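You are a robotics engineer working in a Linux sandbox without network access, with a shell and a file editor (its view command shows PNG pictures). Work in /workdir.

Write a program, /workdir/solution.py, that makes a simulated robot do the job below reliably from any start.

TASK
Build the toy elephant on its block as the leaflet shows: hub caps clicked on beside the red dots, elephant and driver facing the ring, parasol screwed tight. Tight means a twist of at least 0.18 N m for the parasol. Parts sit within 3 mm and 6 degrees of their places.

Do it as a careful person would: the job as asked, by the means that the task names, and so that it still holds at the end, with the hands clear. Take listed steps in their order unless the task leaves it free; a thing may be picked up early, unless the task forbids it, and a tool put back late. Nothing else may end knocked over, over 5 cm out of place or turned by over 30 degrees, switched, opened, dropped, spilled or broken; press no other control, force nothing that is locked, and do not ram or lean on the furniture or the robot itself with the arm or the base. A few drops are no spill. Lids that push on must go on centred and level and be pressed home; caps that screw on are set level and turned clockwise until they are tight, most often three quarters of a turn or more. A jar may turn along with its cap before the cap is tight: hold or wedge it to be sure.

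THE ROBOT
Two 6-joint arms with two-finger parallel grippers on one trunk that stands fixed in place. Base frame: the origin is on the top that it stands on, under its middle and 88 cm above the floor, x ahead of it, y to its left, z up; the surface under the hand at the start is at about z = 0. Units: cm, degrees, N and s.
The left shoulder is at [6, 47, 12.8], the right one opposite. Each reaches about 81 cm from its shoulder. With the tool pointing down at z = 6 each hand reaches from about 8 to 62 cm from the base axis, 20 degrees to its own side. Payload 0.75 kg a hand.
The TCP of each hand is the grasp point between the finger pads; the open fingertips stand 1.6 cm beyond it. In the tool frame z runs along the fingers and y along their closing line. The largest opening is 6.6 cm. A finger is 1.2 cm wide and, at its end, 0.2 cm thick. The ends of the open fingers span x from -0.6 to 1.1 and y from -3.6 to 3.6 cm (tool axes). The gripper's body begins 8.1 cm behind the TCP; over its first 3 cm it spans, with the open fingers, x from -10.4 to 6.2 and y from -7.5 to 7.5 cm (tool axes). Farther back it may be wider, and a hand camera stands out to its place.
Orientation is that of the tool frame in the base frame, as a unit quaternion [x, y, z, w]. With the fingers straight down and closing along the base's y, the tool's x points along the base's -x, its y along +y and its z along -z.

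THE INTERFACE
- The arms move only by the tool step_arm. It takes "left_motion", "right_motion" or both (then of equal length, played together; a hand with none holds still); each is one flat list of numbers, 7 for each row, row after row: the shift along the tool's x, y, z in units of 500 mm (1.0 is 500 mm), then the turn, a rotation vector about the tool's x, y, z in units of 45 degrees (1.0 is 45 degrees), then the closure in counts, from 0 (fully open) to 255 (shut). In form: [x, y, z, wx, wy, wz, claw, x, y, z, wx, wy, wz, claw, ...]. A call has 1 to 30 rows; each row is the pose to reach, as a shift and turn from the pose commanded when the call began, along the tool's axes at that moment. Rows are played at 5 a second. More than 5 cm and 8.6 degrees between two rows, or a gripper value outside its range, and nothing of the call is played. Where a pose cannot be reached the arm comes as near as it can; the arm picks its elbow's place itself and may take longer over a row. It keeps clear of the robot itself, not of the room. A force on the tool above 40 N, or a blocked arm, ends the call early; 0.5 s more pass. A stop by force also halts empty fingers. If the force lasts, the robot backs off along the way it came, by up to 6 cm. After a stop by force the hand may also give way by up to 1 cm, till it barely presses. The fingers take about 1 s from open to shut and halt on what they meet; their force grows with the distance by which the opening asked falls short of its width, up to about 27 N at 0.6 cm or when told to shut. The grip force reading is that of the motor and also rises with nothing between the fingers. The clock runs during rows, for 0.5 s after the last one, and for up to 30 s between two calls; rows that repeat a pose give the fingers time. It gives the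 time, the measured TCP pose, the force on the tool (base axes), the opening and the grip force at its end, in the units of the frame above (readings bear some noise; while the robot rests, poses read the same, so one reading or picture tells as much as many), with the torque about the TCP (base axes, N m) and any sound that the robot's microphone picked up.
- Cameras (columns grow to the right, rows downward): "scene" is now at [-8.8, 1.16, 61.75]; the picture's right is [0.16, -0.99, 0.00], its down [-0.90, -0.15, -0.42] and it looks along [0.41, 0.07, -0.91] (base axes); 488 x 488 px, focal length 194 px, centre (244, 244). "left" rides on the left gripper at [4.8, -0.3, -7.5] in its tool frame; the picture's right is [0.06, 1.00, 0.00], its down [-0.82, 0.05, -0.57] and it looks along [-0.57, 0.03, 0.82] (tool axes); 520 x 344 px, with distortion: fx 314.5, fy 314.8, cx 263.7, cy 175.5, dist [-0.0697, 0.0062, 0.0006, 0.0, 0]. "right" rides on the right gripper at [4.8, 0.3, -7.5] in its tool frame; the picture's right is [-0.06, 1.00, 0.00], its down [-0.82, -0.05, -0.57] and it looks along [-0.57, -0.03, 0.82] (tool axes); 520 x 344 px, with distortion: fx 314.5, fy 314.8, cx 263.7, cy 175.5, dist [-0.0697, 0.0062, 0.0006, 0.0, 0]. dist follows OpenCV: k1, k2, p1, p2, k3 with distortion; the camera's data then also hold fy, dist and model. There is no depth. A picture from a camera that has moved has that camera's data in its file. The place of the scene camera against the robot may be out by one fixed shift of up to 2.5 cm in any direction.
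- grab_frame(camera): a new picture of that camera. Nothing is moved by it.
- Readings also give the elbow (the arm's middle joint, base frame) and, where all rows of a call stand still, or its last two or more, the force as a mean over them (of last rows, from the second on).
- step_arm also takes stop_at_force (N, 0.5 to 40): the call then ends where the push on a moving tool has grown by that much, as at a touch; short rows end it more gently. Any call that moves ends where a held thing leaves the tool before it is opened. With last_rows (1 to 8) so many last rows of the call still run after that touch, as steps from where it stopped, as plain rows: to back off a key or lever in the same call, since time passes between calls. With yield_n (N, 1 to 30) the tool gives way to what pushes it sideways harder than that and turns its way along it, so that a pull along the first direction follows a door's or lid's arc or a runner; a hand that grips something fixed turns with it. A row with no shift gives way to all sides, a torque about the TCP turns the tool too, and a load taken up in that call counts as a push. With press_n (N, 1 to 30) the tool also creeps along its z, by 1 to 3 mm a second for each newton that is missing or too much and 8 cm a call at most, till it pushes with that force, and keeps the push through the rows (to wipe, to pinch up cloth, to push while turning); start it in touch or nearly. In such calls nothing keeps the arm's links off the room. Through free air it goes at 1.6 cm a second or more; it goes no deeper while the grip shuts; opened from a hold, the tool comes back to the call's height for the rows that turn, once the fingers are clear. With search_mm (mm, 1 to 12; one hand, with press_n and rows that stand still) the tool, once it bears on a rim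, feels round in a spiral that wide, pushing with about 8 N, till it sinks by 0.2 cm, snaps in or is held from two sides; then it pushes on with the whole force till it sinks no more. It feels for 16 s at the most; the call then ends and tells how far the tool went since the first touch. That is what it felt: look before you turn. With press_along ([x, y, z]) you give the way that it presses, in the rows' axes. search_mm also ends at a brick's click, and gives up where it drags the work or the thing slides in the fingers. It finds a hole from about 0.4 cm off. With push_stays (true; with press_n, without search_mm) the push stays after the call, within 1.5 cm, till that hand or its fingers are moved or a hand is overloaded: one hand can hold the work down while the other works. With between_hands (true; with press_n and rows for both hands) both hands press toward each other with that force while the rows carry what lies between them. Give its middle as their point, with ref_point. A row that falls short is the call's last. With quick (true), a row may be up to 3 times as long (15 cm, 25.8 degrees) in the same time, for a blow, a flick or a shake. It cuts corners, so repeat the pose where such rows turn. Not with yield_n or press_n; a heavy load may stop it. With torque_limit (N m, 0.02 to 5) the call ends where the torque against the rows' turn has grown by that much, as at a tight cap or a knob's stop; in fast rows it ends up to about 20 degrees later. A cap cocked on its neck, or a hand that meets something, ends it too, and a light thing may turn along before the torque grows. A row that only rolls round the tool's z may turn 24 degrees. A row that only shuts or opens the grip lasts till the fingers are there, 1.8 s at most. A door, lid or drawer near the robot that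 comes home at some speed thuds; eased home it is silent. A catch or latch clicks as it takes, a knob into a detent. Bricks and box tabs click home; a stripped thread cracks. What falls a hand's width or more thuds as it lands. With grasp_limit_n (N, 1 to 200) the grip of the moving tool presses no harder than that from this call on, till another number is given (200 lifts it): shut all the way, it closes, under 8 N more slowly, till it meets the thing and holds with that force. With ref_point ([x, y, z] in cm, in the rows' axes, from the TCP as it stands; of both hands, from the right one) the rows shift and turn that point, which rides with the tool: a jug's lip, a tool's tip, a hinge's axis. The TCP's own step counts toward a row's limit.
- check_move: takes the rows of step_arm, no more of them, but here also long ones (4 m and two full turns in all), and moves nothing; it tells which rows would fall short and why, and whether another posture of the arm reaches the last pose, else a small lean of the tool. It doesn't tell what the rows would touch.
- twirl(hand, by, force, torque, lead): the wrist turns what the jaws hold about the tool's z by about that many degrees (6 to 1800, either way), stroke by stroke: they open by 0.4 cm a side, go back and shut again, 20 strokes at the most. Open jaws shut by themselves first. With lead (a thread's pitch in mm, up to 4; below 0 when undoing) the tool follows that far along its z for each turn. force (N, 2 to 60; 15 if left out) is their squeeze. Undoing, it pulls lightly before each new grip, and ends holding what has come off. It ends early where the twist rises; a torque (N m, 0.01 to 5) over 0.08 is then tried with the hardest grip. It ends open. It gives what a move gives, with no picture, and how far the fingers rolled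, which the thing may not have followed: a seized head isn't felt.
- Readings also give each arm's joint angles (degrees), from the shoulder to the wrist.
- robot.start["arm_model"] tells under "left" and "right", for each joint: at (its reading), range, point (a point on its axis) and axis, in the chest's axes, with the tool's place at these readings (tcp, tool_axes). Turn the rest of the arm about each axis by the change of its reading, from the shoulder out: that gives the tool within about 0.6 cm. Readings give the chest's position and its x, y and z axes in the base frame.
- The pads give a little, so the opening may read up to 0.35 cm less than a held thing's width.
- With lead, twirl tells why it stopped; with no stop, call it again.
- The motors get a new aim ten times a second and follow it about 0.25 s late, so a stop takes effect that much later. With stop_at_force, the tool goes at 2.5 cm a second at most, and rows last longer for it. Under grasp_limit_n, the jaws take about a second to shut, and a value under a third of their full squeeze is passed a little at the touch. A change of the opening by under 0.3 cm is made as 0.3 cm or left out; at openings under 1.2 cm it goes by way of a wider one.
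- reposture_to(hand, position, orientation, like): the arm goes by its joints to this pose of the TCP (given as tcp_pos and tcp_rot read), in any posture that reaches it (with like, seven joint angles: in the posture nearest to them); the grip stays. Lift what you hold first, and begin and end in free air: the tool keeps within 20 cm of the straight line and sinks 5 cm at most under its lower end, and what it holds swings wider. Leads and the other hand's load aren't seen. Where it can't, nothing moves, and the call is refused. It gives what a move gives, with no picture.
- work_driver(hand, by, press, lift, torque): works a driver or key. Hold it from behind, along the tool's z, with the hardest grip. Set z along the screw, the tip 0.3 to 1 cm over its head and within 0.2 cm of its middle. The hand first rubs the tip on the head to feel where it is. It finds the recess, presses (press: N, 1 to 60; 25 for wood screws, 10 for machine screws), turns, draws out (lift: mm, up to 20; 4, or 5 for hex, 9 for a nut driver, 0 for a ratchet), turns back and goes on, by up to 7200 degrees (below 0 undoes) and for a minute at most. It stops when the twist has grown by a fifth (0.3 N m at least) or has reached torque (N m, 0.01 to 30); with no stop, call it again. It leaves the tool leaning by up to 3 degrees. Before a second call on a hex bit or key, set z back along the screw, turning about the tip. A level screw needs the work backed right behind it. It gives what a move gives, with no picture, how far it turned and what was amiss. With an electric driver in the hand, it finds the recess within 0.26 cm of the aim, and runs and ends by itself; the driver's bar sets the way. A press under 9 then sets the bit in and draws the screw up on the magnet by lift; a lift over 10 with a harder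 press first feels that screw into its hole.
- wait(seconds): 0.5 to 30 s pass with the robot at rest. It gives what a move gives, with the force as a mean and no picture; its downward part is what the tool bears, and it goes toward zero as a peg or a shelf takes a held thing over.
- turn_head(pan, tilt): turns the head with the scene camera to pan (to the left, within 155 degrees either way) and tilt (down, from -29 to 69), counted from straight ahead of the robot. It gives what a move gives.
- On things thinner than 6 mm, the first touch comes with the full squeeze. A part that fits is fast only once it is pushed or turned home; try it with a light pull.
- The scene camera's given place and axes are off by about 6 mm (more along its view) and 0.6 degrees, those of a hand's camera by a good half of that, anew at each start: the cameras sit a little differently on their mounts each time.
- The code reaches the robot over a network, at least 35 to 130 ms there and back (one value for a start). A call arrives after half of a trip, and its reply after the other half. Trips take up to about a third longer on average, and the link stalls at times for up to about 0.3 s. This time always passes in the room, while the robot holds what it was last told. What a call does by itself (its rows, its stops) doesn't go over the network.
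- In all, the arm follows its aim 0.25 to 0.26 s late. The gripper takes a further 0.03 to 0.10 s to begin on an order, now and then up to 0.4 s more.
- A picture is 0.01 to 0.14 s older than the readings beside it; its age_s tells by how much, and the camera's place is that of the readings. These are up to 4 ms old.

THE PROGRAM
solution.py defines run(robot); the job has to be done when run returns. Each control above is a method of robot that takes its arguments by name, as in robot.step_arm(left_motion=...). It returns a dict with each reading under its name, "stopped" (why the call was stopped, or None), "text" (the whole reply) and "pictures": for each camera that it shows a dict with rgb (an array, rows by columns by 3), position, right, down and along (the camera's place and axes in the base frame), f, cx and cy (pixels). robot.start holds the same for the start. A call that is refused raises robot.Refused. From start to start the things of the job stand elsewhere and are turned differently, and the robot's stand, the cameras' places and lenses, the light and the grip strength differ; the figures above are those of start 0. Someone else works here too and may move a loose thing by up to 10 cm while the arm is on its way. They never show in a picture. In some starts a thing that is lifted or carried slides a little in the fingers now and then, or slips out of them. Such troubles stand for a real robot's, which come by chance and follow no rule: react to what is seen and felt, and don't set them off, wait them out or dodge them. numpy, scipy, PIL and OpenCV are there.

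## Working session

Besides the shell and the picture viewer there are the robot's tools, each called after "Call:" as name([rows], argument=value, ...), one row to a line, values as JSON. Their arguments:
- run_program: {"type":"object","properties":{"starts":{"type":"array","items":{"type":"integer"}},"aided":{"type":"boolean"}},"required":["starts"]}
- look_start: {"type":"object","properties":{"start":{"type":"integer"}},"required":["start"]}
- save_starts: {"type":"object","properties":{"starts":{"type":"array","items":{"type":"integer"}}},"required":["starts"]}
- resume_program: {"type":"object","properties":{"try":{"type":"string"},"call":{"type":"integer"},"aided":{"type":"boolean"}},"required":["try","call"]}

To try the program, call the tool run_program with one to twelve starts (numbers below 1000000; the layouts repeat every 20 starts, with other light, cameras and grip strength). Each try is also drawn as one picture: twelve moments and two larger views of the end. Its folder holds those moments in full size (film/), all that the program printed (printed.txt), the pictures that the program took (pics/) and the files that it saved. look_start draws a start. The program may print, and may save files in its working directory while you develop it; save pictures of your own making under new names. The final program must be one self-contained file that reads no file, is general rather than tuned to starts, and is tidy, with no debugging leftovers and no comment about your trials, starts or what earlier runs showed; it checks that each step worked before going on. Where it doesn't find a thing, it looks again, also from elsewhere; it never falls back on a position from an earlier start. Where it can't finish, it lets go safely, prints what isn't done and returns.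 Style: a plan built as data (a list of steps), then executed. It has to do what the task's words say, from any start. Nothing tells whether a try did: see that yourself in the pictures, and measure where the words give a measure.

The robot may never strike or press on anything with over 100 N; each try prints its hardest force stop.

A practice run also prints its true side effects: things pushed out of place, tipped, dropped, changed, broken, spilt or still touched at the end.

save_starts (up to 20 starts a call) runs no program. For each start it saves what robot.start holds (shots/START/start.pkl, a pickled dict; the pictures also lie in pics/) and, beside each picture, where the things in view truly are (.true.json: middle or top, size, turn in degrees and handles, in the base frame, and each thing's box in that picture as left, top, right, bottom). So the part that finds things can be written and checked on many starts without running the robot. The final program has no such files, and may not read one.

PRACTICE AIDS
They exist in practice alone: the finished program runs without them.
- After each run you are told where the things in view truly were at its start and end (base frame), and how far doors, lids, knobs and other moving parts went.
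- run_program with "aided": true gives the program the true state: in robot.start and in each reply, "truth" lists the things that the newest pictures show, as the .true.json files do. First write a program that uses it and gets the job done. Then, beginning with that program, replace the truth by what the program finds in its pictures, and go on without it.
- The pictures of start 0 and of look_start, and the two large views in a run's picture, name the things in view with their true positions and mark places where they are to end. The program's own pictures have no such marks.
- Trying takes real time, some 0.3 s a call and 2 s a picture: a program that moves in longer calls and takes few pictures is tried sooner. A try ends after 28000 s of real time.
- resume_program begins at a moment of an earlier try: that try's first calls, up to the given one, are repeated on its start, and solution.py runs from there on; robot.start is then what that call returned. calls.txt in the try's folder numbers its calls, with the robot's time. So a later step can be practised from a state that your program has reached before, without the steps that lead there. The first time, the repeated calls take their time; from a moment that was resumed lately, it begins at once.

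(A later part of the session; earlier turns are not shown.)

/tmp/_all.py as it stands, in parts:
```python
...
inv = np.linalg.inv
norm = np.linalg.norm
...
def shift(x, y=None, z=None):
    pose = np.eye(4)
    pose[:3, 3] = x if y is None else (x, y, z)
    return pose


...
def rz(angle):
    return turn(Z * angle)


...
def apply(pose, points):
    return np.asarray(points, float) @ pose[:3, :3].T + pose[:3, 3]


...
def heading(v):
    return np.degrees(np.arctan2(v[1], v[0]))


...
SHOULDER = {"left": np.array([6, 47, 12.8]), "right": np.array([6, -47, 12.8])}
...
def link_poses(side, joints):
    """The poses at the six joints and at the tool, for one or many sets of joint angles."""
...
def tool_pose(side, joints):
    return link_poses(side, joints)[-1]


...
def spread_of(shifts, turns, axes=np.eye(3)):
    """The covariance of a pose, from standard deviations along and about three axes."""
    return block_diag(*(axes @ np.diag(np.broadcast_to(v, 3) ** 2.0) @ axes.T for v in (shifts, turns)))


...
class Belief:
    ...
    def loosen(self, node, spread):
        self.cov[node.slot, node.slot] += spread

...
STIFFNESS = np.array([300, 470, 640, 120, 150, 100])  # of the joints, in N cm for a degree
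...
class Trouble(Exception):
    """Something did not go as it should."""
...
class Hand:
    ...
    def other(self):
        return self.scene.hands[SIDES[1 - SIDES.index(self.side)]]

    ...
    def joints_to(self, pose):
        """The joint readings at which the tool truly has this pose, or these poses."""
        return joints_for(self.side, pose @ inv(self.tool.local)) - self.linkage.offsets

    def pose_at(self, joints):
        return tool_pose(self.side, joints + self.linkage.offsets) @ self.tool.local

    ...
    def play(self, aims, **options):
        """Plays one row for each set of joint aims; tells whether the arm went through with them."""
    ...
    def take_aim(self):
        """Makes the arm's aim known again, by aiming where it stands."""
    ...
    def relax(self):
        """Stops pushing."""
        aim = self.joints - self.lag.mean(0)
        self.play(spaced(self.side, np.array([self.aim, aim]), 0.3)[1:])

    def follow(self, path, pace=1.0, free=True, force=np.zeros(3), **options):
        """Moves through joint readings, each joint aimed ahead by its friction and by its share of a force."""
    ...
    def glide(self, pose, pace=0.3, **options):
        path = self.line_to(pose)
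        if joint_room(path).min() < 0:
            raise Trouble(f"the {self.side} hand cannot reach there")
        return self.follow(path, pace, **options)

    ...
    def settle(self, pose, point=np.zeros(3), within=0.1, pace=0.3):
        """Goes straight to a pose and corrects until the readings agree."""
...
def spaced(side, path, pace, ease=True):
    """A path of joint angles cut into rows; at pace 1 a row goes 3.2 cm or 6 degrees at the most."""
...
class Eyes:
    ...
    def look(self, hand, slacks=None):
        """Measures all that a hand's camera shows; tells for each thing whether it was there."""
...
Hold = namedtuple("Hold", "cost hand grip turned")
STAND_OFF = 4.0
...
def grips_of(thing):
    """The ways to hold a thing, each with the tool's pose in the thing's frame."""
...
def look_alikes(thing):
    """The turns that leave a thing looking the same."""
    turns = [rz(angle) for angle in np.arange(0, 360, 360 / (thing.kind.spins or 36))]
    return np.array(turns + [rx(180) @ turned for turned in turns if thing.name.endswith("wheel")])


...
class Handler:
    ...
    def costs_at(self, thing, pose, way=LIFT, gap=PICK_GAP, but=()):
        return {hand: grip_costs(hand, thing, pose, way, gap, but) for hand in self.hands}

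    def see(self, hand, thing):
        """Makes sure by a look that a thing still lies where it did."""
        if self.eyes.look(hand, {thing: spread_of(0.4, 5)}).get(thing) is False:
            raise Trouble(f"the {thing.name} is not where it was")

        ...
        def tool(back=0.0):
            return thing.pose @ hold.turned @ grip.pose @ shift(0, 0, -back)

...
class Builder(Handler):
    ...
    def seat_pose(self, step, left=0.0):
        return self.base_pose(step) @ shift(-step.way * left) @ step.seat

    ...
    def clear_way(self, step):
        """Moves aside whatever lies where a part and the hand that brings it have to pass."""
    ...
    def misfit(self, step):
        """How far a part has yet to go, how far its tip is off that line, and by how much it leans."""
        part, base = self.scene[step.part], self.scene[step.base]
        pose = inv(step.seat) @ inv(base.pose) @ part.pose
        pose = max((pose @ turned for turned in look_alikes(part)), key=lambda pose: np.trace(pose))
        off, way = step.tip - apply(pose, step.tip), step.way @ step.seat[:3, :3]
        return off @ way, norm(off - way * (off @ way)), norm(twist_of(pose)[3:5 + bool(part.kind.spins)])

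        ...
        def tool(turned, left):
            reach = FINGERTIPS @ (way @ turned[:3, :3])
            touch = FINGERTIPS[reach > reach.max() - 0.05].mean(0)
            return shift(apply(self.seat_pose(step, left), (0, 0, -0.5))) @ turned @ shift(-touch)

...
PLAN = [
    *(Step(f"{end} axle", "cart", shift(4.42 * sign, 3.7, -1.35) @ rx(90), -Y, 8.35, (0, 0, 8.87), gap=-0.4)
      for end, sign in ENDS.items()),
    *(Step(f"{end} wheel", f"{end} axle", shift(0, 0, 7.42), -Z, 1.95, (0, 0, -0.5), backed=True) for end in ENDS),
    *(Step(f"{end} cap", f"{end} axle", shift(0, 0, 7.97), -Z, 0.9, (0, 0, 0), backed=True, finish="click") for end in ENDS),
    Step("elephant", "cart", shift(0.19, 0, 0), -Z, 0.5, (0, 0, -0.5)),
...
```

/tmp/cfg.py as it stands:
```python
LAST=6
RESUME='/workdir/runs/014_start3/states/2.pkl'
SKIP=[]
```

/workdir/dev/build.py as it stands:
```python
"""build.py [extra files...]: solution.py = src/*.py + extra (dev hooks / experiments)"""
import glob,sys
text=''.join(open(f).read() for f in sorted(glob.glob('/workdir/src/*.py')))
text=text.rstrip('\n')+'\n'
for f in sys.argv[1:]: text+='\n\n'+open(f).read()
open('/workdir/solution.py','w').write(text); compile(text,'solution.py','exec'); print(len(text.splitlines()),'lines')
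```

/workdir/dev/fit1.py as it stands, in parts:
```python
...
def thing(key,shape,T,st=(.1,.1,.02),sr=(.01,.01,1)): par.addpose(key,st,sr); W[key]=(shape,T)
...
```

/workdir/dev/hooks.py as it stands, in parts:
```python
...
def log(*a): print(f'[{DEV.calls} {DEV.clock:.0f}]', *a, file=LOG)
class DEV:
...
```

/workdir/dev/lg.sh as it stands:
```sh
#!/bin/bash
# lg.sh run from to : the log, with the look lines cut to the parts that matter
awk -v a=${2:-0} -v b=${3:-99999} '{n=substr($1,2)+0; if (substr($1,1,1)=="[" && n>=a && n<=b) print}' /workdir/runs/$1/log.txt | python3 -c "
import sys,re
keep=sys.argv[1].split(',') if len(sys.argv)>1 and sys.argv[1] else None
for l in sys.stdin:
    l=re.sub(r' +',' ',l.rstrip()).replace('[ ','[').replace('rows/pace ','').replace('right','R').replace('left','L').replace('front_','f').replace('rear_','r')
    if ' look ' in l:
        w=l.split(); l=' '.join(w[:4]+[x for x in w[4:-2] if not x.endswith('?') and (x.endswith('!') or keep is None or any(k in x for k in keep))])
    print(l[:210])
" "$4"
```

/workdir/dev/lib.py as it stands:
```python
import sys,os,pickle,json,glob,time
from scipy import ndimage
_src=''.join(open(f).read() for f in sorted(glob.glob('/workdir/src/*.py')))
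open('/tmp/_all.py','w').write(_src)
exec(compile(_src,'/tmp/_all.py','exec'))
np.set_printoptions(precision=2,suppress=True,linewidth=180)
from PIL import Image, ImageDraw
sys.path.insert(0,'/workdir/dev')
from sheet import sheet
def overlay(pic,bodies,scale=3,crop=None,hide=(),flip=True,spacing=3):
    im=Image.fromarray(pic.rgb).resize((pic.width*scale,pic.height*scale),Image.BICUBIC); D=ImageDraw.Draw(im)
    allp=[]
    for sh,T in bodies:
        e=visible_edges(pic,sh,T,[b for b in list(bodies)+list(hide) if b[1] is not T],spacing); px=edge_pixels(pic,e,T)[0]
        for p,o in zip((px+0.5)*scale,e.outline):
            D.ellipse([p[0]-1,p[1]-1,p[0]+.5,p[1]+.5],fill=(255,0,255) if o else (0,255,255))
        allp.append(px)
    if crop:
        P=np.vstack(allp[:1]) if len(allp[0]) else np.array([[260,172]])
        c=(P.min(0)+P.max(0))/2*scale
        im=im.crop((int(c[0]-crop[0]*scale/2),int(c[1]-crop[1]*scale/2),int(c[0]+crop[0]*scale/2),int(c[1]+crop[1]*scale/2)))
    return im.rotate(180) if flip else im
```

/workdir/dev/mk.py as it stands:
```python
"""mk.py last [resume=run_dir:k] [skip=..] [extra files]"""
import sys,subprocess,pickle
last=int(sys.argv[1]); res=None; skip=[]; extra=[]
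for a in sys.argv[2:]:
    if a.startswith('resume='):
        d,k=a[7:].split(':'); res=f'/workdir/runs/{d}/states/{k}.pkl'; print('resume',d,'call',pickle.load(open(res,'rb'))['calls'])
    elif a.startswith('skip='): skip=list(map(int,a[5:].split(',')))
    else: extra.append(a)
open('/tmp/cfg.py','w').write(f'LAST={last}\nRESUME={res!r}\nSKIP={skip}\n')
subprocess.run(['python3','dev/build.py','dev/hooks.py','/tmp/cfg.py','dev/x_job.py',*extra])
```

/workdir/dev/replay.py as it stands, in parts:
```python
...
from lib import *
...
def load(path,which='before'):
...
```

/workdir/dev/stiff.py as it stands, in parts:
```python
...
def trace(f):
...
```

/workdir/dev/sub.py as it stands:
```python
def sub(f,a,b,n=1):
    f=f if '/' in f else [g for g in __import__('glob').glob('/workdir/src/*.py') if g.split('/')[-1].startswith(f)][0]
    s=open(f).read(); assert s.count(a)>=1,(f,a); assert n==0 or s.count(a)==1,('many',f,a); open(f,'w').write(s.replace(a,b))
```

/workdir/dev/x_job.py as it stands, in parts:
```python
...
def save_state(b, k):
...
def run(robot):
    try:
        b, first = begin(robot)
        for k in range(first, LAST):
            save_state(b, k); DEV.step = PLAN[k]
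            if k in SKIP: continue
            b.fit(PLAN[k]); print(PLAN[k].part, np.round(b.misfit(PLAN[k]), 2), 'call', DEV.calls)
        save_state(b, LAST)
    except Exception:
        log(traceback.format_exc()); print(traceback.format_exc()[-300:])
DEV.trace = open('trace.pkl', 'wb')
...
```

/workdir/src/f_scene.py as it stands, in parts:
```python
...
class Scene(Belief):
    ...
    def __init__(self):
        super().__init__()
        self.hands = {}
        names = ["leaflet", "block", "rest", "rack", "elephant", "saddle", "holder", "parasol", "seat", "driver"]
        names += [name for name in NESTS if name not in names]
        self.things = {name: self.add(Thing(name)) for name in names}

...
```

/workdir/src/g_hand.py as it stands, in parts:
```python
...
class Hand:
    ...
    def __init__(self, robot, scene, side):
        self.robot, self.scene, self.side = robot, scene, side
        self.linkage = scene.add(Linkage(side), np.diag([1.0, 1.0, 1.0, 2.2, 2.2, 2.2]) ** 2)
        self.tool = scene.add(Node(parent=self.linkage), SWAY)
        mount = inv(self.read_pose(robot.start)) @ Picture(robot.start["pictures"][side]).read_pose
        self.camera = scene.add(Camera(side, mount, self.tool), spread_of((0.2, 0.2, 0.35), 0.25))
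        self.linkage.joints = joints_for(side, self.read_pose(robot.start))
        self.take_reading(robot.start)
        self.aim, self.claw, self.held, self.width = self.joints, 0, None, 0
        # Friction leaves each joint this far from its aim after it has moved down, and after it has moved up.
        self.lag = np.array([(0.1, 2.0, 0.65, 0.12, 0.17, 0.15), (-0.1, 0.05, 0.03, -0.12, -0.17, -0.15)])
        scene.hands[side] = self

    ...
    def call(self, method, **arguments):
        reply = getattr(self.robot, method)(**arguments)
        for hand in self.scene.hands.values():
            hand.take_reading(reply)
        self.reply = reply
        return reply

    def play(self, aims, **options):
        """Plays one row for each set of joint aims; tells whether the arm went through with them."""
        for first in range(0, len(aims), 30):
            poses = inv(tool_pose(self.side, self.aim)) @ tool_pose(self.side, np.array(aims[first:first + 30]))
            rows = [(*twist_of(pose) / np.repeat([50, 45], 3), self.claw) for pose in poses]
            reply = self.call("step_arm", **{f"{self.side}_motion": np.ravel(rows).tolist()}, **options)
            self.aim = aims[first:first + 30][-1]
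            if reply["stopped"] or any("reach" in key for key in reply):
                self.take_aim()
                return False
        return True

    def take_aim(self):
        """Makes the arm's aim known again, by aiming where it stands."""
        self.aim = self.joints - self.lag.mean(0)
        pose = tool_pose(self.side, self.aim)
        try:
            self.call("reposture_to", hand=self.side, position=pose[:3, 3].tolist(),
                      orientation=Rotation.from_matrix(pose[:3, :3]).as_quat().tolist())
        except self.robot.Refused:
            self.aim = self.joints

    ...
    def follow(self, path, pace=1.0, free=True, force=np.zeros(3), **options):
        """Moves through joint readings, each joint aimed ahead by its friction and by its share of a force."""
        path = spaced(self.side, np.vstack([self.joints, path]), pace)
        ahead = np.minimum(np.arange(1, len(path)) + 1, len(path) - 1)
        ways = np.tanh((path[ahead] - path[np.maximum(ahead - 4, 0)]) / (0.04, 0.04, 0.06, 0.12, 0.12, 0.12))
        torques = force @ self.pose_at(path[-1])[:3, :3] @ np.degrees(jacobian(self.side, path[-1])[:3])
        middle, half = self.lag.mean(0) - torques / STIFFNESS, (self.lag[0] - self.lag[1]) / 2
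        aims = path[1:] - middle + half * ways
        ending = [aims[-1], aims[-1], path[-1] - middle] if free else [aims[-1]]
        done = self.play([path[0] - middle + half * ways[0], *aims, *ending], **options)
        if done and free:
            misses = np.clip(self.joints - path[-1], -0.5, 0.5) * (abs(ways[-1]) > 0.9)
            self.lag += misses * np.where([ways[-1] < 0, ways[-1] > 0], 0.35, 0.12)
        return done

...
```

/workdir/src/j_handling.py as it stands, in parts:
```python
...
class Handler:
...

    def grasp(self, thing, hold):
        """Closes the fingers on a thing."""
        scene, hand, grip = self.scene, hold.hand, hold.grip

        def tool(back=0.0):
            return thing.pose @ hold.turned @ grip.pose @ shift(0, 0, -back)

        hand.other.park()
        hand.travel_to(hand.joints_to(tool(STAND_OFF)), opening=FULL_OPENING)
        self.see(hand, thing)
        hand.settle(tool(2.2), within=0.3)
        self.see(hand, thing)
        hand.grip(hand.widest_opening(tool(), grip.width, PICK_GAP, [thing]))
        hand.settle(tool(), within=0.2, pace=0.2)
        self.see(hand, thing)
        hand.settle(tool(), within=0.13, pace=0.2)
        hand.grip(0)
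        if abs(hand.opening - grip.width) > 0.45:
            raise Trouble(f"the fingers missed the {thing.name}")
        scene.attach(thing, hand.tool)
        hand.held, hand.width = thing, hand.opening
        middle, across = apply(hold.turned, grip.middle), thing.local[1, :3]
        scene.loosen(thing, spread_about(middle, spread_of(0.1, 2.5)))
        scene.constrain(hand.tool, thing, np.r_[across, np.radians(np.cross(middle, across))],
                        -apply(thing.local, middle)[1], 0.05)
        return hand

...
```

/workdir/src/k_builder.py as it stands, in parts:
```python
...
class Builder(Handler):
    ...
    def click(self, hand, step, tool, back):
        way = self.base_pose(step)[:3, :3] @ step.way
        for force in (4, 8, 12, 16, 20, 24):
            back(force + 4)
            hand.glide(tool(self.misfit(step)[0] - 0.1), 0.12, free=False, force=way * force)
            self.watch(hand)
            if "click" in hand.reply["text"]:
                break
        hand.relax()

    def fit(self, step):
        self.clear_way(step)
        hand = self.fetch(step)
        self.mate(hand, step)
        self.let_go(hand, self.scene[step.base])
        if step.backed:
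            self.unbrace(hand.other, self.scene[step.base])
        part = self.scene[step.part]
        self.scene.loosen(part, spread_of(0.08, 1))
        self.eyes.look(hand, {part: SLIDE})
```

View /tmp/a.png

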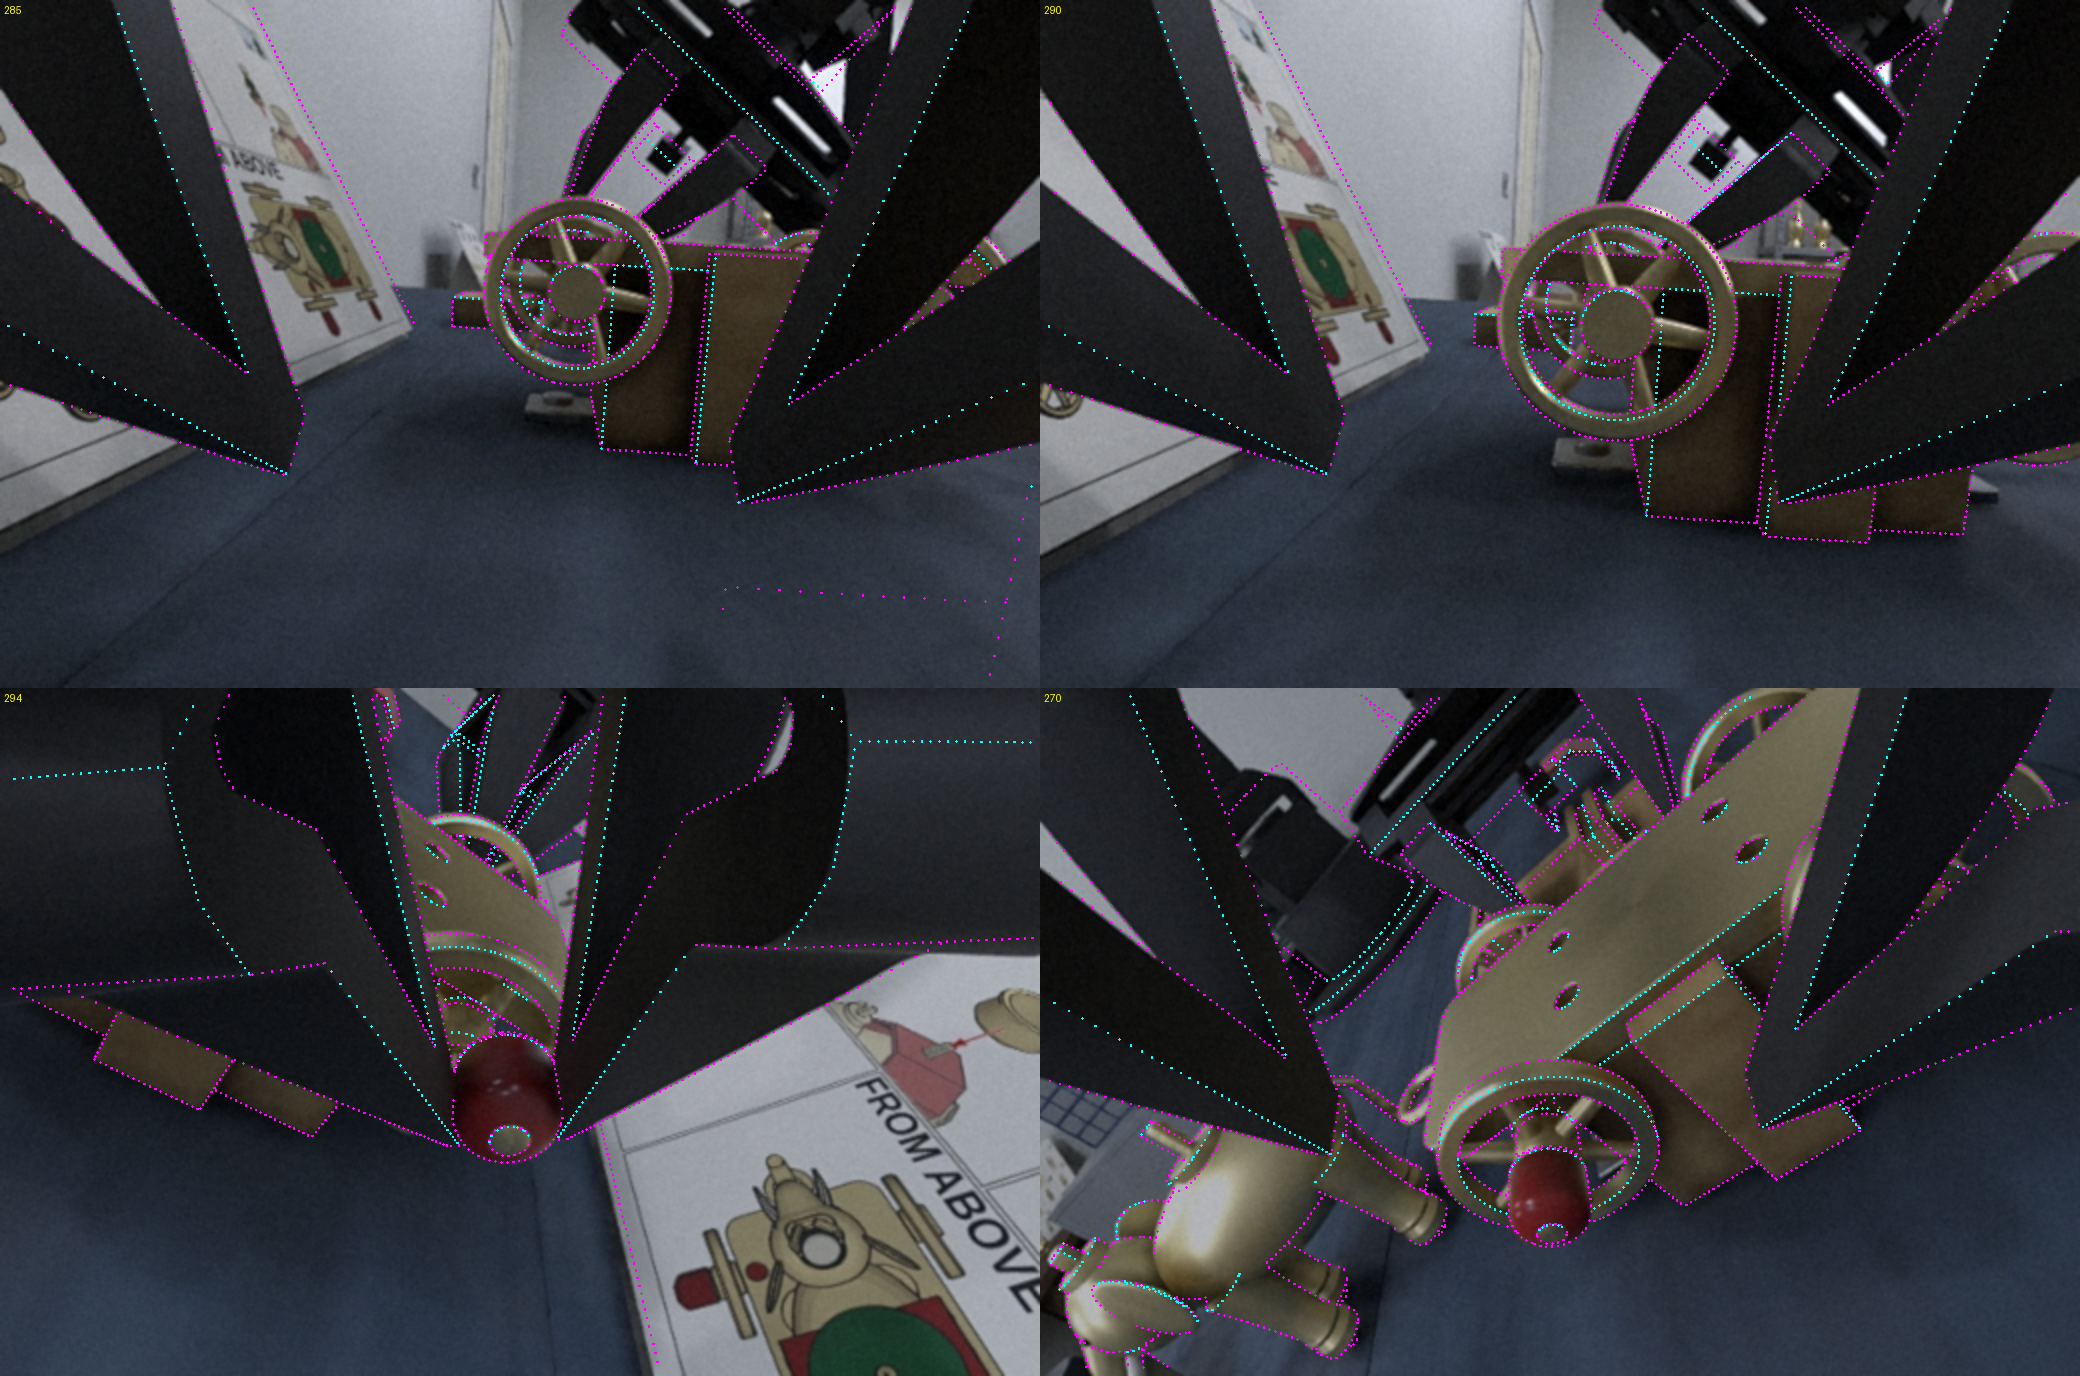

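```bash
cd /workdir && cat > /tmp/t.py <<'E'
exec(open('/workdir/dev/replay.py').read())
np.set_printoptions(precision=2,suppress=True,linewidth=220)
f=open('/workdir/runs/022_start3/trace.pkl','rb'); T=[]
try:
    while 1: T.append(pickle.load(f))
except EOFError: pass
prev=None
for t in T:
    if t['side']=='right' and (176<=t['call']<=197 or 138<=t['call']<=146):
        print(t['call'],t['n'],'q',t['q'],'q-aim',t['q']-t['aim'],'dq',t['q']-prev if prev is not None else '', 'lag',t['lag'][:,:3].T.ravel())
        prev=t['q']
E
python3 /tmp/t.py; grep -n "25[45]\|25[67]" runs/022_start3/calls.txt | head -5; grep REPLY runs/022_start3/log.txt | sed -n 2p | cut -c1-700
```

```text
139 8 q [ 67.09  17.46 106.61 -18.17  30.61 -14.9 ] q-aim [ 0.09  1.    0.44 -0.26  0.15  0.32] dq  lag [ 0.03 -0.18  1.78  0.18  0.78 -0.12]
141 8 q [ 67.08  18.24 105.32 -16.78  31.42 -16.51] q-aim [-0.02  1.06  0.44  0.44  0.38 -0.49] dq [-0.01  0.77 -1.29  1.39  0.81 -1.61] lag [ 0.08 -0.16  1.78  0.19  0.79 -0.08]
142 7 q [ 67.08  18.22 105.23 -17.05  31.08 -16.19] q-aim [-0.02  1.06  0.37  0.28  0.13 -0.26] dq [ 0.   -0.02 -0.09 -0.27 -0.34  0.31] lag [ 0.08 -0.16  1.79  0.21  0.82 -0.07]
144 7 q [ 67.67  19.37 103.58 -17.35  31.58 -15.57] q-aim [-0.08  0.12  1.2   0.28 -0.4  -0.14] dq [ 0.59  1.16 -1.66 -0.31  0.5   0.62] lag [ 0.08 -0.16  1.81  0.22  0.82 -0.07]
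146 9 q [ 68.31  21.61  99.72 -17.24  33.78 -14.94] q-aim [-0.22  0.14  0.91  0.13  0.38  0.33] dq [ 0.64  2.24 -3.85  0.12  2.2   0.64] lag [ 0.08 -0.16  1.81  0.22  0.82 -0.07]
178 8 q [ 44.37  40.16  67.48  27.5   74.02 -51.48] q-aim [-0.06  1.27  0.44 -0.05  0.05 -0.15] dq [-23.94  18.55 -32.24  44.74  40.24 -36.54] lag [ 0.12 -0.05  1.8   0.11  0.99  0.05]
179 7 q [ 44.48  40.1   67.53  27.4   73.87 -51.37] q-aim [ 0.02  1.29  0.46 -0.15 -0.08 -0.06] dq [ 0.11 -0.06  0.04 -0.1  -0.15  0.11] lag [ 0.11 -0.08  1.84  0.22  0.98  0.02]
180 7 q [ 44.41  40.1   67.7   27.45  73.52 -51.58] q-aim [-0.04  1.35  0.64 -0.1  -0.43 -0.27] dq [-0.07  0.    0.18  0.05 -0.35 -0.21] lag [ 0.11 -0.08  1.93  0.25  0.98  0.02]
181 7 q [ 44.44  40.1   67.53  27.27  73.94 -51.19] q-aim [-0.01  1.41  0.47 -0.32 -0.01  0.12] dq [ 0.03 -0.   -0.17 -0.18  0.42  0.39] lag [ 0.11 -0.08  2.02  0.28  0.98  0.02]
183 8 q [ 44.86  40.12  66.39  27.31  73.45 -50.3 ] q-aim [-0.09  1.13 -0.01 -0.19 -0.18  0.18] dq [ 0.42  0.03 -1.14  0.03 -0.48  0.88] lag [ 0.11 -0.08  2.11  0.31  0.97  0.02]
184 7 q [ 44.98  40.13  67.08  27.29  73.57 -50.4 ] q-aim [ 0.01  1.14  0.56 -0.26 -0.1   0.16] dq [ 0.12  0.01  0.69 -0.02  0.12 -0.09] lag [ 0.1  -0.12  2.11  0.31  0.79 -0.04]
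185 7 q [ 44.95  40.41  66.71  27.42  73.63 -50.68] q-aim [-0.02  1.4   0.24 -0.18 -0.05 -0.08] dq [-0.03  0.28 -0.37  0.13  0.05 -0.28] lag [ 0.1  -0.11  2.1   0.29  0.81  0.02]
186 7 q [ 44.92  40.44  67.03  27.54  73.64 -50.66] q-aim [-0.05  1.48  0.51 -0.09 -0.03 -0.08] dq [-0.03  0.03  0.32  0.12  0.01  0.02] lag [ 0.1  -0.11  2.13  0.36  0.75  0.  ]
188 7 q [ 45.43  41.64  64.77  26.54  74.68 -49.21] q-aim [-0.41  0.54  1.03 -0.52  0.34 -0.22] dq [ 0.51  1.2  -2.26 -1.    1.04  1.45] lag [ 0.1  -0.11  2.21  0.39  0.77  0.05]
190 8 q [ 45.27  40.85  66.7   26.68  73.69 -49.72] q-aim [ 0.06  1.99  0.38 -0.17 -0.06  0.07] dq [-0.16 -0.79  1.93  0.14 -0.99 -0.52] lag [ 0.1  -0.11  2.21  0.39  0.77  0.05]
191 8 q [ 45.16  40.67  66.81  26.67  73.73 -49.98] q-aim [-0.04  1.93  0.48 -0.2  -0.02 -0.16] dq [-0.11 -0.18  0.11 -0.01  0.04 -0.26] lag [ 0.12 -0.1   2.39  0.45  0.76  0.04]
192 8 q [ 45.22  40.32  66.55  26.7   73.36 -49.86] q-aim [ 0.01  1.7   0.21 -0.17 -0.38 -0.05] dq [ 0.06 -0.35 -0.26  0.02 -0.36  0.11] lag [ 0.11 -0.11  2.56  0.51  0.76  0.04]
193 7 q [ 45.23  40.18  66.97  26.58  73.47 -50.02] q-aim [ 0.03  1.59  0.63 -0.29 -0.28 -0.21] dq [ 0.01 -0.14  0.42 -0.12  0.1  -0.16] lag [ 0.11 -0.11  2.62  0.53  0.76  0.04]
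195 7 q [ 45.9   41.69  63.84  26.23  74.94 -48.48] q-aim [-0.19  0.51  0.83  0.11 -0.17 -0.36] dq [ 0.67  1.51 -3.13 -0.35  1.47  1.55] lag [ 0.11 -0.11  2.62  0.53  0.79  0.12]
197 9 q [ 47.12  44.51  58.47  25.49  76.96 -46.31] q-aim [-0.16  0.58  0.67 -0.06  0.03 -0.6 ] dq [ 1.22  2.82 -5.36 -0.74  2.02  2.17] lag [ 0.11 -0.11  2.62  0.53  0.79  0.12]
130:130 256.7 s step_arm
131:131 256.8 s grab_frame
254:254 463.3 s step_arm
255:255 465.2 s step_arm
256:256 466.0 s reposture_to
[255 465] REPLY step_arm stopped in row 6 (right hand): the force on the tool passed its limit at 40 N (the readings are from after the stop); the commanded pose is now the measured one {'stopped in row 6 (right hand)': 'the force on the tool passed its limit at 40 N (the readings are from after the stop); the commanded pose is now the measured one'}
```

```bash
cd /workdir && cat > /tmp/t.py <<'E'
exec(open('/workdir/dev/replay.py').read())
np.set_printoptions(precision=2,suppress=True,linewidth=220)
import glob
rows=[]
for fn in sorted(glob.glob('/workdir/runs/*/trace.pkl')):
    f=open(fn,'rb'); T=[]
    try:
        while 1: T.append(pickle.load(f))
    except Exception: pass
    prev={}
    for t in T:
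        if fn.split('/')[3]=='022_start3' and t['call']>254: break
        p=prev.get(t['side']); prev[t['side']]=t
        if p is None or not t['done'] or not 7<=t['n']<=16: continue
        dq=t['q']-p['q']; mid=t['lag'].mean(0); miss=t['q']-t['aim']-mid
        if abs(miss[1])>0.75 or abs(t['F']).max()>12: continue
        L=link_poses(t['side'],t['q']); r=lambda k: np.hypot(*(L[k][:2,3]-L[0][:2,3]))
        com=np.hypot(*(apply(L[-1],(0,0,-13))[:2]-L[0][:2,3]))
        for j in range(6):
            if abs(dq[j])>0.7:
                d=int(dq[j]>0); rows.append((int(fn.split('/')[3][:3])*100+int(fn.split('start')[1].split('/')[0]),t['side']=='left',j,d,t['lag'][d,j]+miss[j],r(2),r(4),com,t['held']=='elephant'))
R=np.array(rows,float); print(len(R))
for j in range(6):
    for d in (0,1):
        S=R[(R[:,2]==j)&(R[:,3]==d)]
        out=[]
        for name,A in (('const',np.ones((len(S),1))),('com',np.c_[np.ones(len(S)),S[:,7]-45]),('el,com',np.c_[np.ones(len(S)),S[:,5]-15,S[:,7]-45]),('fore',np.c_[np.ones(len(S)),S[:,7]-S[:,5]-30])):
            c=np.linalg.lstsq(A,S[:,4],rcond=None)[0]; out+=[name,np.round(c,3),'sd %.3f'%(S[:,4]-A@c).std()]
        np.set_printoptions(precision=3); print(j,d,len(S),*out)
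S=R[(R[:,2]==1)&(R[:,3]==0)]
for run in np.unique(S[:,0]):
    for s in (0,1):
        U=S[(S[:,0]==run)&(S[:,1]==s)]
        if len(U)>5: A=np.c_[np.ones(len(U)),U[:,7]-45]; c=np.linalg.lstsq(A,U[:,4],rcond=None)[0]; print(run,s,len(U),c,(U[:,4]-A@c).std().round(2),U[:,7].min().round(),U[:,7].max().round())
E
python3 /tmp/t.py
```

```text
440
0 0 18 const [0.205] sd 0.218 com [0.227 0.005] sd 0.215 el,com [ 0.197  0.013 -0.003] sd 0.213 fore [0.226 0.005] sd 0.217
0 1 27 const [-0.099] sd 0.170 com [-0.029  0.009] sd 0.162 el,com [-0.018 -0.008  0.014] sd 0.159 fore [-0.045  0.012] sd 0.162
1 0 27 const [1.916] sd 0.329 com [2.374 0.046] sd 0.161 el,com [2.363 0.012 0.039] sd 0.157 fore [2.076 0.035] sd 0.299
1 1 59 const [0.112] sd 0.220 com [0.182 0.013] sd 0.196 el,com [0.18  0.001 0.013] sd 0.196 fore [0.215 0.027] sd 0.207
2 0 45 const [0.793] sd 0.289 com [ 0.761 -0.008] sd 0.283 el,com [ 0.774 -0.006 -0.003] sd 0.283 fore [ 0.761 -0.01 ] sd 0.287
2 1 46 const [-0.059] sd 0.169 com [-0.028  0.006] sd 0.160 el,com [-0.003 -0.011  0.013] sd 0.157 fore [-0.001  0.014] sd 0.157
3 0 22 const [0.174] sd 0.437 com [0.204 0.004] sd 0.436 el,com [ 0.278 -0.058  0.042] sd 0.423 fore [0.293 0.032] sd 0.428
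3 1 31 const [-0.145] sd 0.210 com [-0.143  0.   ] sd 0.210 el,com [-0.136 -0.004  0.003] sd 0.210 fore [-0.135  0.002] sd 0.210
4 0 61 const [0.183] sd 0.181 com [0.196 0.003] sd 0.180 el,com [ 0.238 -0.021  0.016] sd 0.171 fore [0.233 0.013] sd 0.173
4 1 37 const [-0.223] sd 0.243 com [-0.136  0.014] sd 0.214 el,com [-0.113 -0.013  0.023] sd 0.210 fore [-0.122  0.027] sd 0.219
5 0 35 const [0.187] sd 0.323 com [ 0.163 -0.004] sd 0.322 el,com [ 0.073  0.038 -0.031] sd 0.316 fore [ 0.089 -0.024] sd 0.317
5 1 32 const [-0.201] sd 0.418 com [-0.171  0.004] sd 0.417 el,com [-0.208  0.021 -0.01 ] sd 0.412 fore [-0.233 -0.008] sd 0.417
```

```bash
cd /workdir && cat > /tmp/e.py <<'E'
exec(open('/workdir/dev/sub.py').read())
sub('g_', """        self.reply = reply
        return reply
""", """        self.reply = reply
        self.scene.sounds += str(reply.get("heard", ""))
        return reply
""")
sub('g_', """        for first in range(0, len(aims), 30):
            poses = inv(tool_pose(self.side, self.aim)) @ tool_pose(self.side, np.array(aims[first:first + 30]))
""", """        aims = np.vstack([spaced(self.side, np.array([self.aim, aims[0]]), 1.0, ease=False)[1:-1], aims])
        for first in range(0, len(aims), 30):
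            poses = inv(tool_pose(self.side, self.aim)) @ tool_pose(self.side, aims[first:first + 30])
""")
sub('g_', """                self.take_aim()
                return False
        return True
""", """                self.take_aim()
                self.other.take_aim()
                self.reply = reply
                return False
        return True

    def friction(self, joints):
        \"\"\"The middle and the half width of the band in which the joints come to rest about their aims.\"\"\"
        reach = norm((tool_pose(self.side, joints) @ (0, 0, -13, 1))[..., :2] - SHOULDER[self.side][:2], axis=-1)
        scale = 1 + np.multiply.outer(reach / 37 - 1, (0, 1, 0, 0, 0, 0))
        return scale * self.lag.mean(0), scale * (self.lag[0] - self.lag[1]) / 2
""")
sub('g_', "        self.aim = self.joints - self.lag.mean(0)\n", "        self.aim = self.joints - self.friction(self.joints)[0]\n")
sub('g_', "        aim = self.joints - self.lag.mean(0)\n", "        aim = self.joints - self.friction(self.joints)[0]\n")
sub('g_', """        middle, half = self.lag.mean(0) - torques / STIFFNESS, (self.lag[0] - self.lag[1]) / 2
        aims = path[1:] - middle + half * ways
        ending = [aims[-1], aims[-1], path[-1] - middle] if free else [aims[-1]]
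        done = self.play([path[0] - middle + half * ways[0], *aims, *ending], **options)
""", """        middle, half = self.friction(path)
        rests = path - middle + torques / STIFFNESS
        aims = rests + half * np.vstack([ways[0], ways])
        done = self.play([*aims, aims[-1], *([aims[-1], rests[-1]] if free else [])], **options)
""")
sub('g_', "(0.1, 2.0, 0.65, 0.12, 0.17, 0.15), (-0.1, 0.05, 0.03, -0.12, -0.17, -0.15)", "(0.12, 2.0, 0.75, 0.15, 0.18, 0.17), (-0.1, 0.08, -0.02, -0.14, -0.19, -0.17)")
sub('f_', "        self.hands = {}\n", "        self.hands, self.sounds = {}, \"\"\n")
sub('k_', """            if "click" in hand.reply["text"]:""", """            if "snap" in self.scene.sounds:""")
sub('k_', """        for force in (4, 8, 12, 16, 20, 24):
""", """        for force in (6, 10, 14, 17, 20, 24):
""")
sub('k_', """    def fit(self, step):
        self.clear_way(step)
""", """    def plan_strokes(self, step):
        \"\"\"The hold, and the arc below it in degrees, with which a hand best turns a part about its axis.\"\"\"
        part, options = self.scene[step.part], []
        grips, turns = grips_of(part), look_alikes(part)
        for hand, costs in self.costs_at(part, part.pose, Z, 1.2).items():
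            for count in range(3, 11):
                worst = np.max([np.roll(costs, k, 1) for k in range(count + 1)], 0)
                totals = worst + 2 * np.array([[grip.cost] for grip in grips]) + 24 / count
                grip, first = np.unravel_index(totals.argmin(), totals.shape)
                options.append((Hold(totals.min(), hand, grips[grip], turns[first]), 10 * count))
        hold, arc = min(options, key=lambda option: option[0].cost)
        if hold.cost == np.inf:
            raise Trouble(f"no hand can turn the {part.name}")
        return hold, arc

    def screw(self, step):
        part, base = self.scene[step.part], self.scene[step.base]
        hold, arc = self.plan_strokes(step)
        hand, spin = hold.hand, rz(heading(part.local[:, 0])) @ hold.turned

        def stroke(left, lead=0.0):
            return hand.joints_to(np.array([self.seat_pose(step, left - lead * angle / 360) @ spin @ rz(-angle) @ hold.grip.pose
                                            for angle in np.linspace(0, arc, arc // 2 + 1)]))

        self.approach(part, hold)
        for _ in range(16):
            left = self.misfit(step)[0]
            hand.settle(hand.pose_at(stroke(left)[0]), within=0.12)
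            hand.grip(0, 14)
            done = hand.follow(stroke(left, 0.2)[1:], 0.6, free=False, force=-3 * Z, torque_limit=0.25)
            log('STROKE', arc, 'left %.2f' % left, done, 'M', hand.reply[hand.side + '_torque'], hand.reply[hand.side + '_grip_force'], hand.opening, hand.reply['text'][:200] if not done else '')
            hand.relax()
            hand.grip(hold.grip.width + 1.2)
            if not done:
                break
            hand.follow(stroke(left)[::-1])
            self.scene.loosen(part, spread_of((0.02, 0.02, 0.1), (0.3, 0.3, 0)))
            self.see(hand, part)
        hand.glide(hand.tool.pose @ shift(0, 0, -STAND_OFF), 0.25)

    def fit(self, step):
        self.scene.sounds = ""
        self.clear_way(step)
""")
sub('j_', """    def grasp(self, thing, hold):
        \"\"\"Closes the fingers on a thing.\"\"\"
        scene, hand, grip = self.scene, hold.hand, hold.grip
""", """    def approach(self, thing, hold):
        \"\"\"Brings the open fingers round a thing.\"\"\"
        hand, grip = hold.hand, hold.grip
""")
sub('j_', """        hand.settle(tool(), within=0.13, pace=0.2)
        hand.grip(0)
""", """        hand.settle(tool(), within=0.13, pace=0.2)

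    def grasp(self, thing, hold):
        scene, hand, grip = self.scene, hold.hand, hold.grip
        self.approach(thing, hold)
        hand.grip(0)
""")
sub('dev/x_job.py', """print(PLAN[k].part, np.round(b.misfit(PLAN[k]), 2), 'call', DEV.calls)
        save_state(b, LAST)
""", """print(PLAN[k].part, np.round(b.misfit(PLAN[k]), 2), 'call', DEV.calls)
        save_state(b, LAST)
        if LAST == 11: b.screw(PLAN[10]); b.eyes.look(b.hands[0]); b.eyes.look(b.hands[1])
""")
E
python3 /tmp/e.py && python3 dev/mk.py 11 resume=017_start11:10
```

```text
2101 lines
resume 017_start11 call 164
```

Call:
resume_program(try="017_start11", call=164)

```text
start 11: the program ran to its end; ended at 769 s after 171 calls; force stops 0; side effects: none; picture: runs/023_start11/film.png
truly, at the start (base frame, cm): wheeled axle middle [13.2, 13.0, 3.0], turned 114.0 degrees; spoked wheel middle [9.7, -15.3, 3.0], turned 27.0 degrees; wheeled axle middle [19.5, 15.8, 3.0], turned 114.0 degrees; spoked wheel middle [15.8, -12.2, 3.0], turned 27.0 degrees; brass elephant middle [29.5, 13.9, 5.0], turned -2.0 degrees; red saddle middle [15.5, 33.6, 1.7], turned -12.0 degrees; round seat middle [41.6, 22.2, 1.0], turned -170.0 degrees; elephant driver middle [32.8, -16.2, 2.0], turned 78.0 degrees; red hub cap middle [12.6, -20.8, 3.0], turned 27.0 degrees; red hub cap middle [18.7, -17.7, 3.0], turned 27.0 degrees; parasol middle [21.7, -37.9, 2.4], turned -23.0 degrees; toy elephant leaflet middle [47.8, -6.1, 13.3], turned -88.0 degrees; toy cart middle [21.8, -2.0, 4.7], turned -90.0 degrees; parasol block middle [31.6, -27.0, 1.0], turned -90.0 degrees; axle rest middle [16.3, 14.6, 1.6], turned -66.0 degrees; wheel rack middle [14.2, -16.4, 1.2], turned -63.0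 degrees
truly, at the end (base frame, cm): wheeled axle middle [13.2, 13.0, 3.0], turned 114.0 degrees; spoked wheel middle [9.7, -15.3, 3.0], turned 27.0 degrees; wheeled axle middle [19.5, 15.8, 3.0], turned 114.0 degrees; spoked wheel middle [15.8, -12.2, 3.0], turned 27.0 degrees; brass elephant middle [20.5, -1.9, 10.0], turned -94.0 degrees; red saddle middle [22.9, -2.2, 12.0], turned -94.0 degrees; round seat middle [23.0, -2.1, 14.7], turned -156.0 degrees; elephant driver middle [17.7, -1.7, 16.1], turned -94.0 degrees; red hub cap middle [12.6, -20.8, 3.0], turned 27.0 degrees; red hub cap middle [18.7, -17.7, 3.0], turned 27.0 degrees; parasol middle [23.0, -2.1, 17.9], turned -44.0 degrees; toy cart middle [21.8, -2.0, 4.7], turned -93.0 degrees; toy elephant leaflet middle [47.8, -6.1, 13.3], turned -88.0 degrees; wheel rack middle [14.2, -16.4, 1.2], turned -63.0 degrees; axle rest middle [16.3, 14.6, 1.6], turned -66.0 degrees; parasol block middle [31.6, -27.0, 1.0], turned -90.0 degrees
parasol [0.47 0.1  0.6 ] call 197
```

```bash
cd /workdir && dev/lg.sh 023_start11 180 400 parasol,elephant,cart | sed 's/ sd \[[^]]*\]//' | awk '/PICK|tip|REPLY|TROUBLE|STROKE/' | cut -c1-190; grep -A12 Traceback runs/023_start11/log.txt | tail -12; cat runs/023_start11/printed.txt
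```

```text
[180 354] tip [0.03 -0.29 3.15] rot [-0.27 0.03 0.2 ]
[184 361] tip [0.08 -0.04 1.71] rot [0.09 -0.22 -0.06]
[189 369] tip [0.04 -0.04 1.32] rot [0.13 -0.23 -0.17]
[191 371] tip [0.07 -0.03 0.5 ] rot [-0.08 -0.14 0.01]
[193 373] tip [0.07 -0.03 0.47] rot [0.2 -0.24 -0.53]
[197 379] tip [0.1 -0.03 0.47] rot [-0.41 -0.43 -0.35]
[200 388] tip [0.08 -0. 0.47] rot [-0.18 -0.12 -0.26]
[202 391] tip [0.06 0.01 0.5 ] rot [-0.09 0.18 -0.38]
[205 395] tip [0.08 -0.01 0.51] rot [-0.27 0.09 -0.42]
[210 415] STROKE 100 L 0.51 True M [0.25, -0.04, 0.1] 12.4 4.65
[214 422] tip [0.1 -0.02 0.51] rot [-0.37 -0.05 -0.41]
[218 439] STROKE 100 L 0.51 True M [-0.09, 0.05, 0.07] 12.4 4.7
[222 447] tip [0.11 -0.02 0.49] rot [-0.47 -0.06 -0.35]
[226 463] STROKE 100 L 0.49 True M [0.13, 0.1, 0.1] 12.3 4.65
[230 470] tip [0.12 -0. 0.47] rot [-0.59 -0.09 -0.35]
[235 488] STROKE 100 L 0.47 True M [0.34, 0.01, 0.06] 12.3 4.7
[239 496] tip [0.12 -0. 0.45] rot [-0.54 -0.04 -0.28]
[245 516] STROKE 100 L 0.45 True M [-0.21, 0.18, 0.04] 13.0 4.7
[249 523] tip [0.12 -0.02 0.43] rot [-0.51 -0.19 -0.27]
[253 540] STROKE 100 L 0.43 True M [0.23, -0.17, 0.08] 12.2 4.67
[257 548] tip [0.12 -0.03 0.39] rot [-0.51 -0.21 -0.22]
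[261 565] STROKE 100 L 0.39 True M [-0.15, 0.17, 0.06] 12.3 4.7
[265 573] tip [0.11 -0.03 0.36] rot [-0.48 -0.15 -0.17]
[269 590] STROKE 100 L 0.36 True M [0.0, 0.06, 0.08] 12.4 4.65
[273 598] tip [0.11 -0.04 0.34] rot [-0.59 -0.19 -0.14]
[276 612] STROKE 100 L 0.34 True M [-0.38, 0.1, 0.01] 12.5 4.7
[280 620] tip [0.11 -0.04 0.29] rot [-0.7 -0.12 -0.12]
[283 630] STROKE 100 L 0.29 True M [0.51, 0.14, 0.09] 12.8 4.65
[287 638] tip [0.11 -0.04 0.28] rot [-0.77 -0.1 -0.1 ]
[291 654] STROKE 100 L 0.28 True M [0.25, -0.17, 0.08] 12.2 4.7
[295 662] tip [0.1 -0.04 0.23] rot [-0.77 -0.09 -0.07]
[298 677] STROKE 100 L 0.23 True M [0.01, 0.12, 0.09] 11.9 4.7
[302 685] tip [0.1 -0.04 0.2 ] rot [-0.79 -0.09 -0.04]
[305 700] STROKE 100 L 0.20 True M [-0.31, 0.3, 0.06] 12.3 4.65
[309 708] tip [0.1 -0.03 0.19] rot [-0.87 -0.06 -0.01]
[312 723] STROKE 100 L 0.19 True M [0.17, 0.01, 0.08] 12.6 4.7
[316 731] tip [0.09 -0.03 0.15] rot [-0.85 -0.03 -0.02]
[321 748] STROKE 100 L 0.15 True M [0.31, -0.06, 0.47] 13.9 4.7
[325 756] tip [0.09 -0.04 0.2 ] rot [-0.82 -0.04 -0.01]
[328 762] REPLY step_arm stopped in row 5 (R hand): the torque grew by the amount asked; the commanded pose is now the measured one {'stopped in row 5 (R hand)': 'the torque grew by the amou
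[330 764] STROKE 100 L 0.20 False M [0.16, -0.16, -0.11] 13.2 4.65 clock: 762.1
[334 769] tip [0.09 -0.04 0.2 ] rot [-0.82 -0.04 -0.01]
[335 769] tip [0.09 -0.04 0.22] rot [-0.8 -0.03 0.02]
parasol [0.47 0.1  0.6 ] call 197
```

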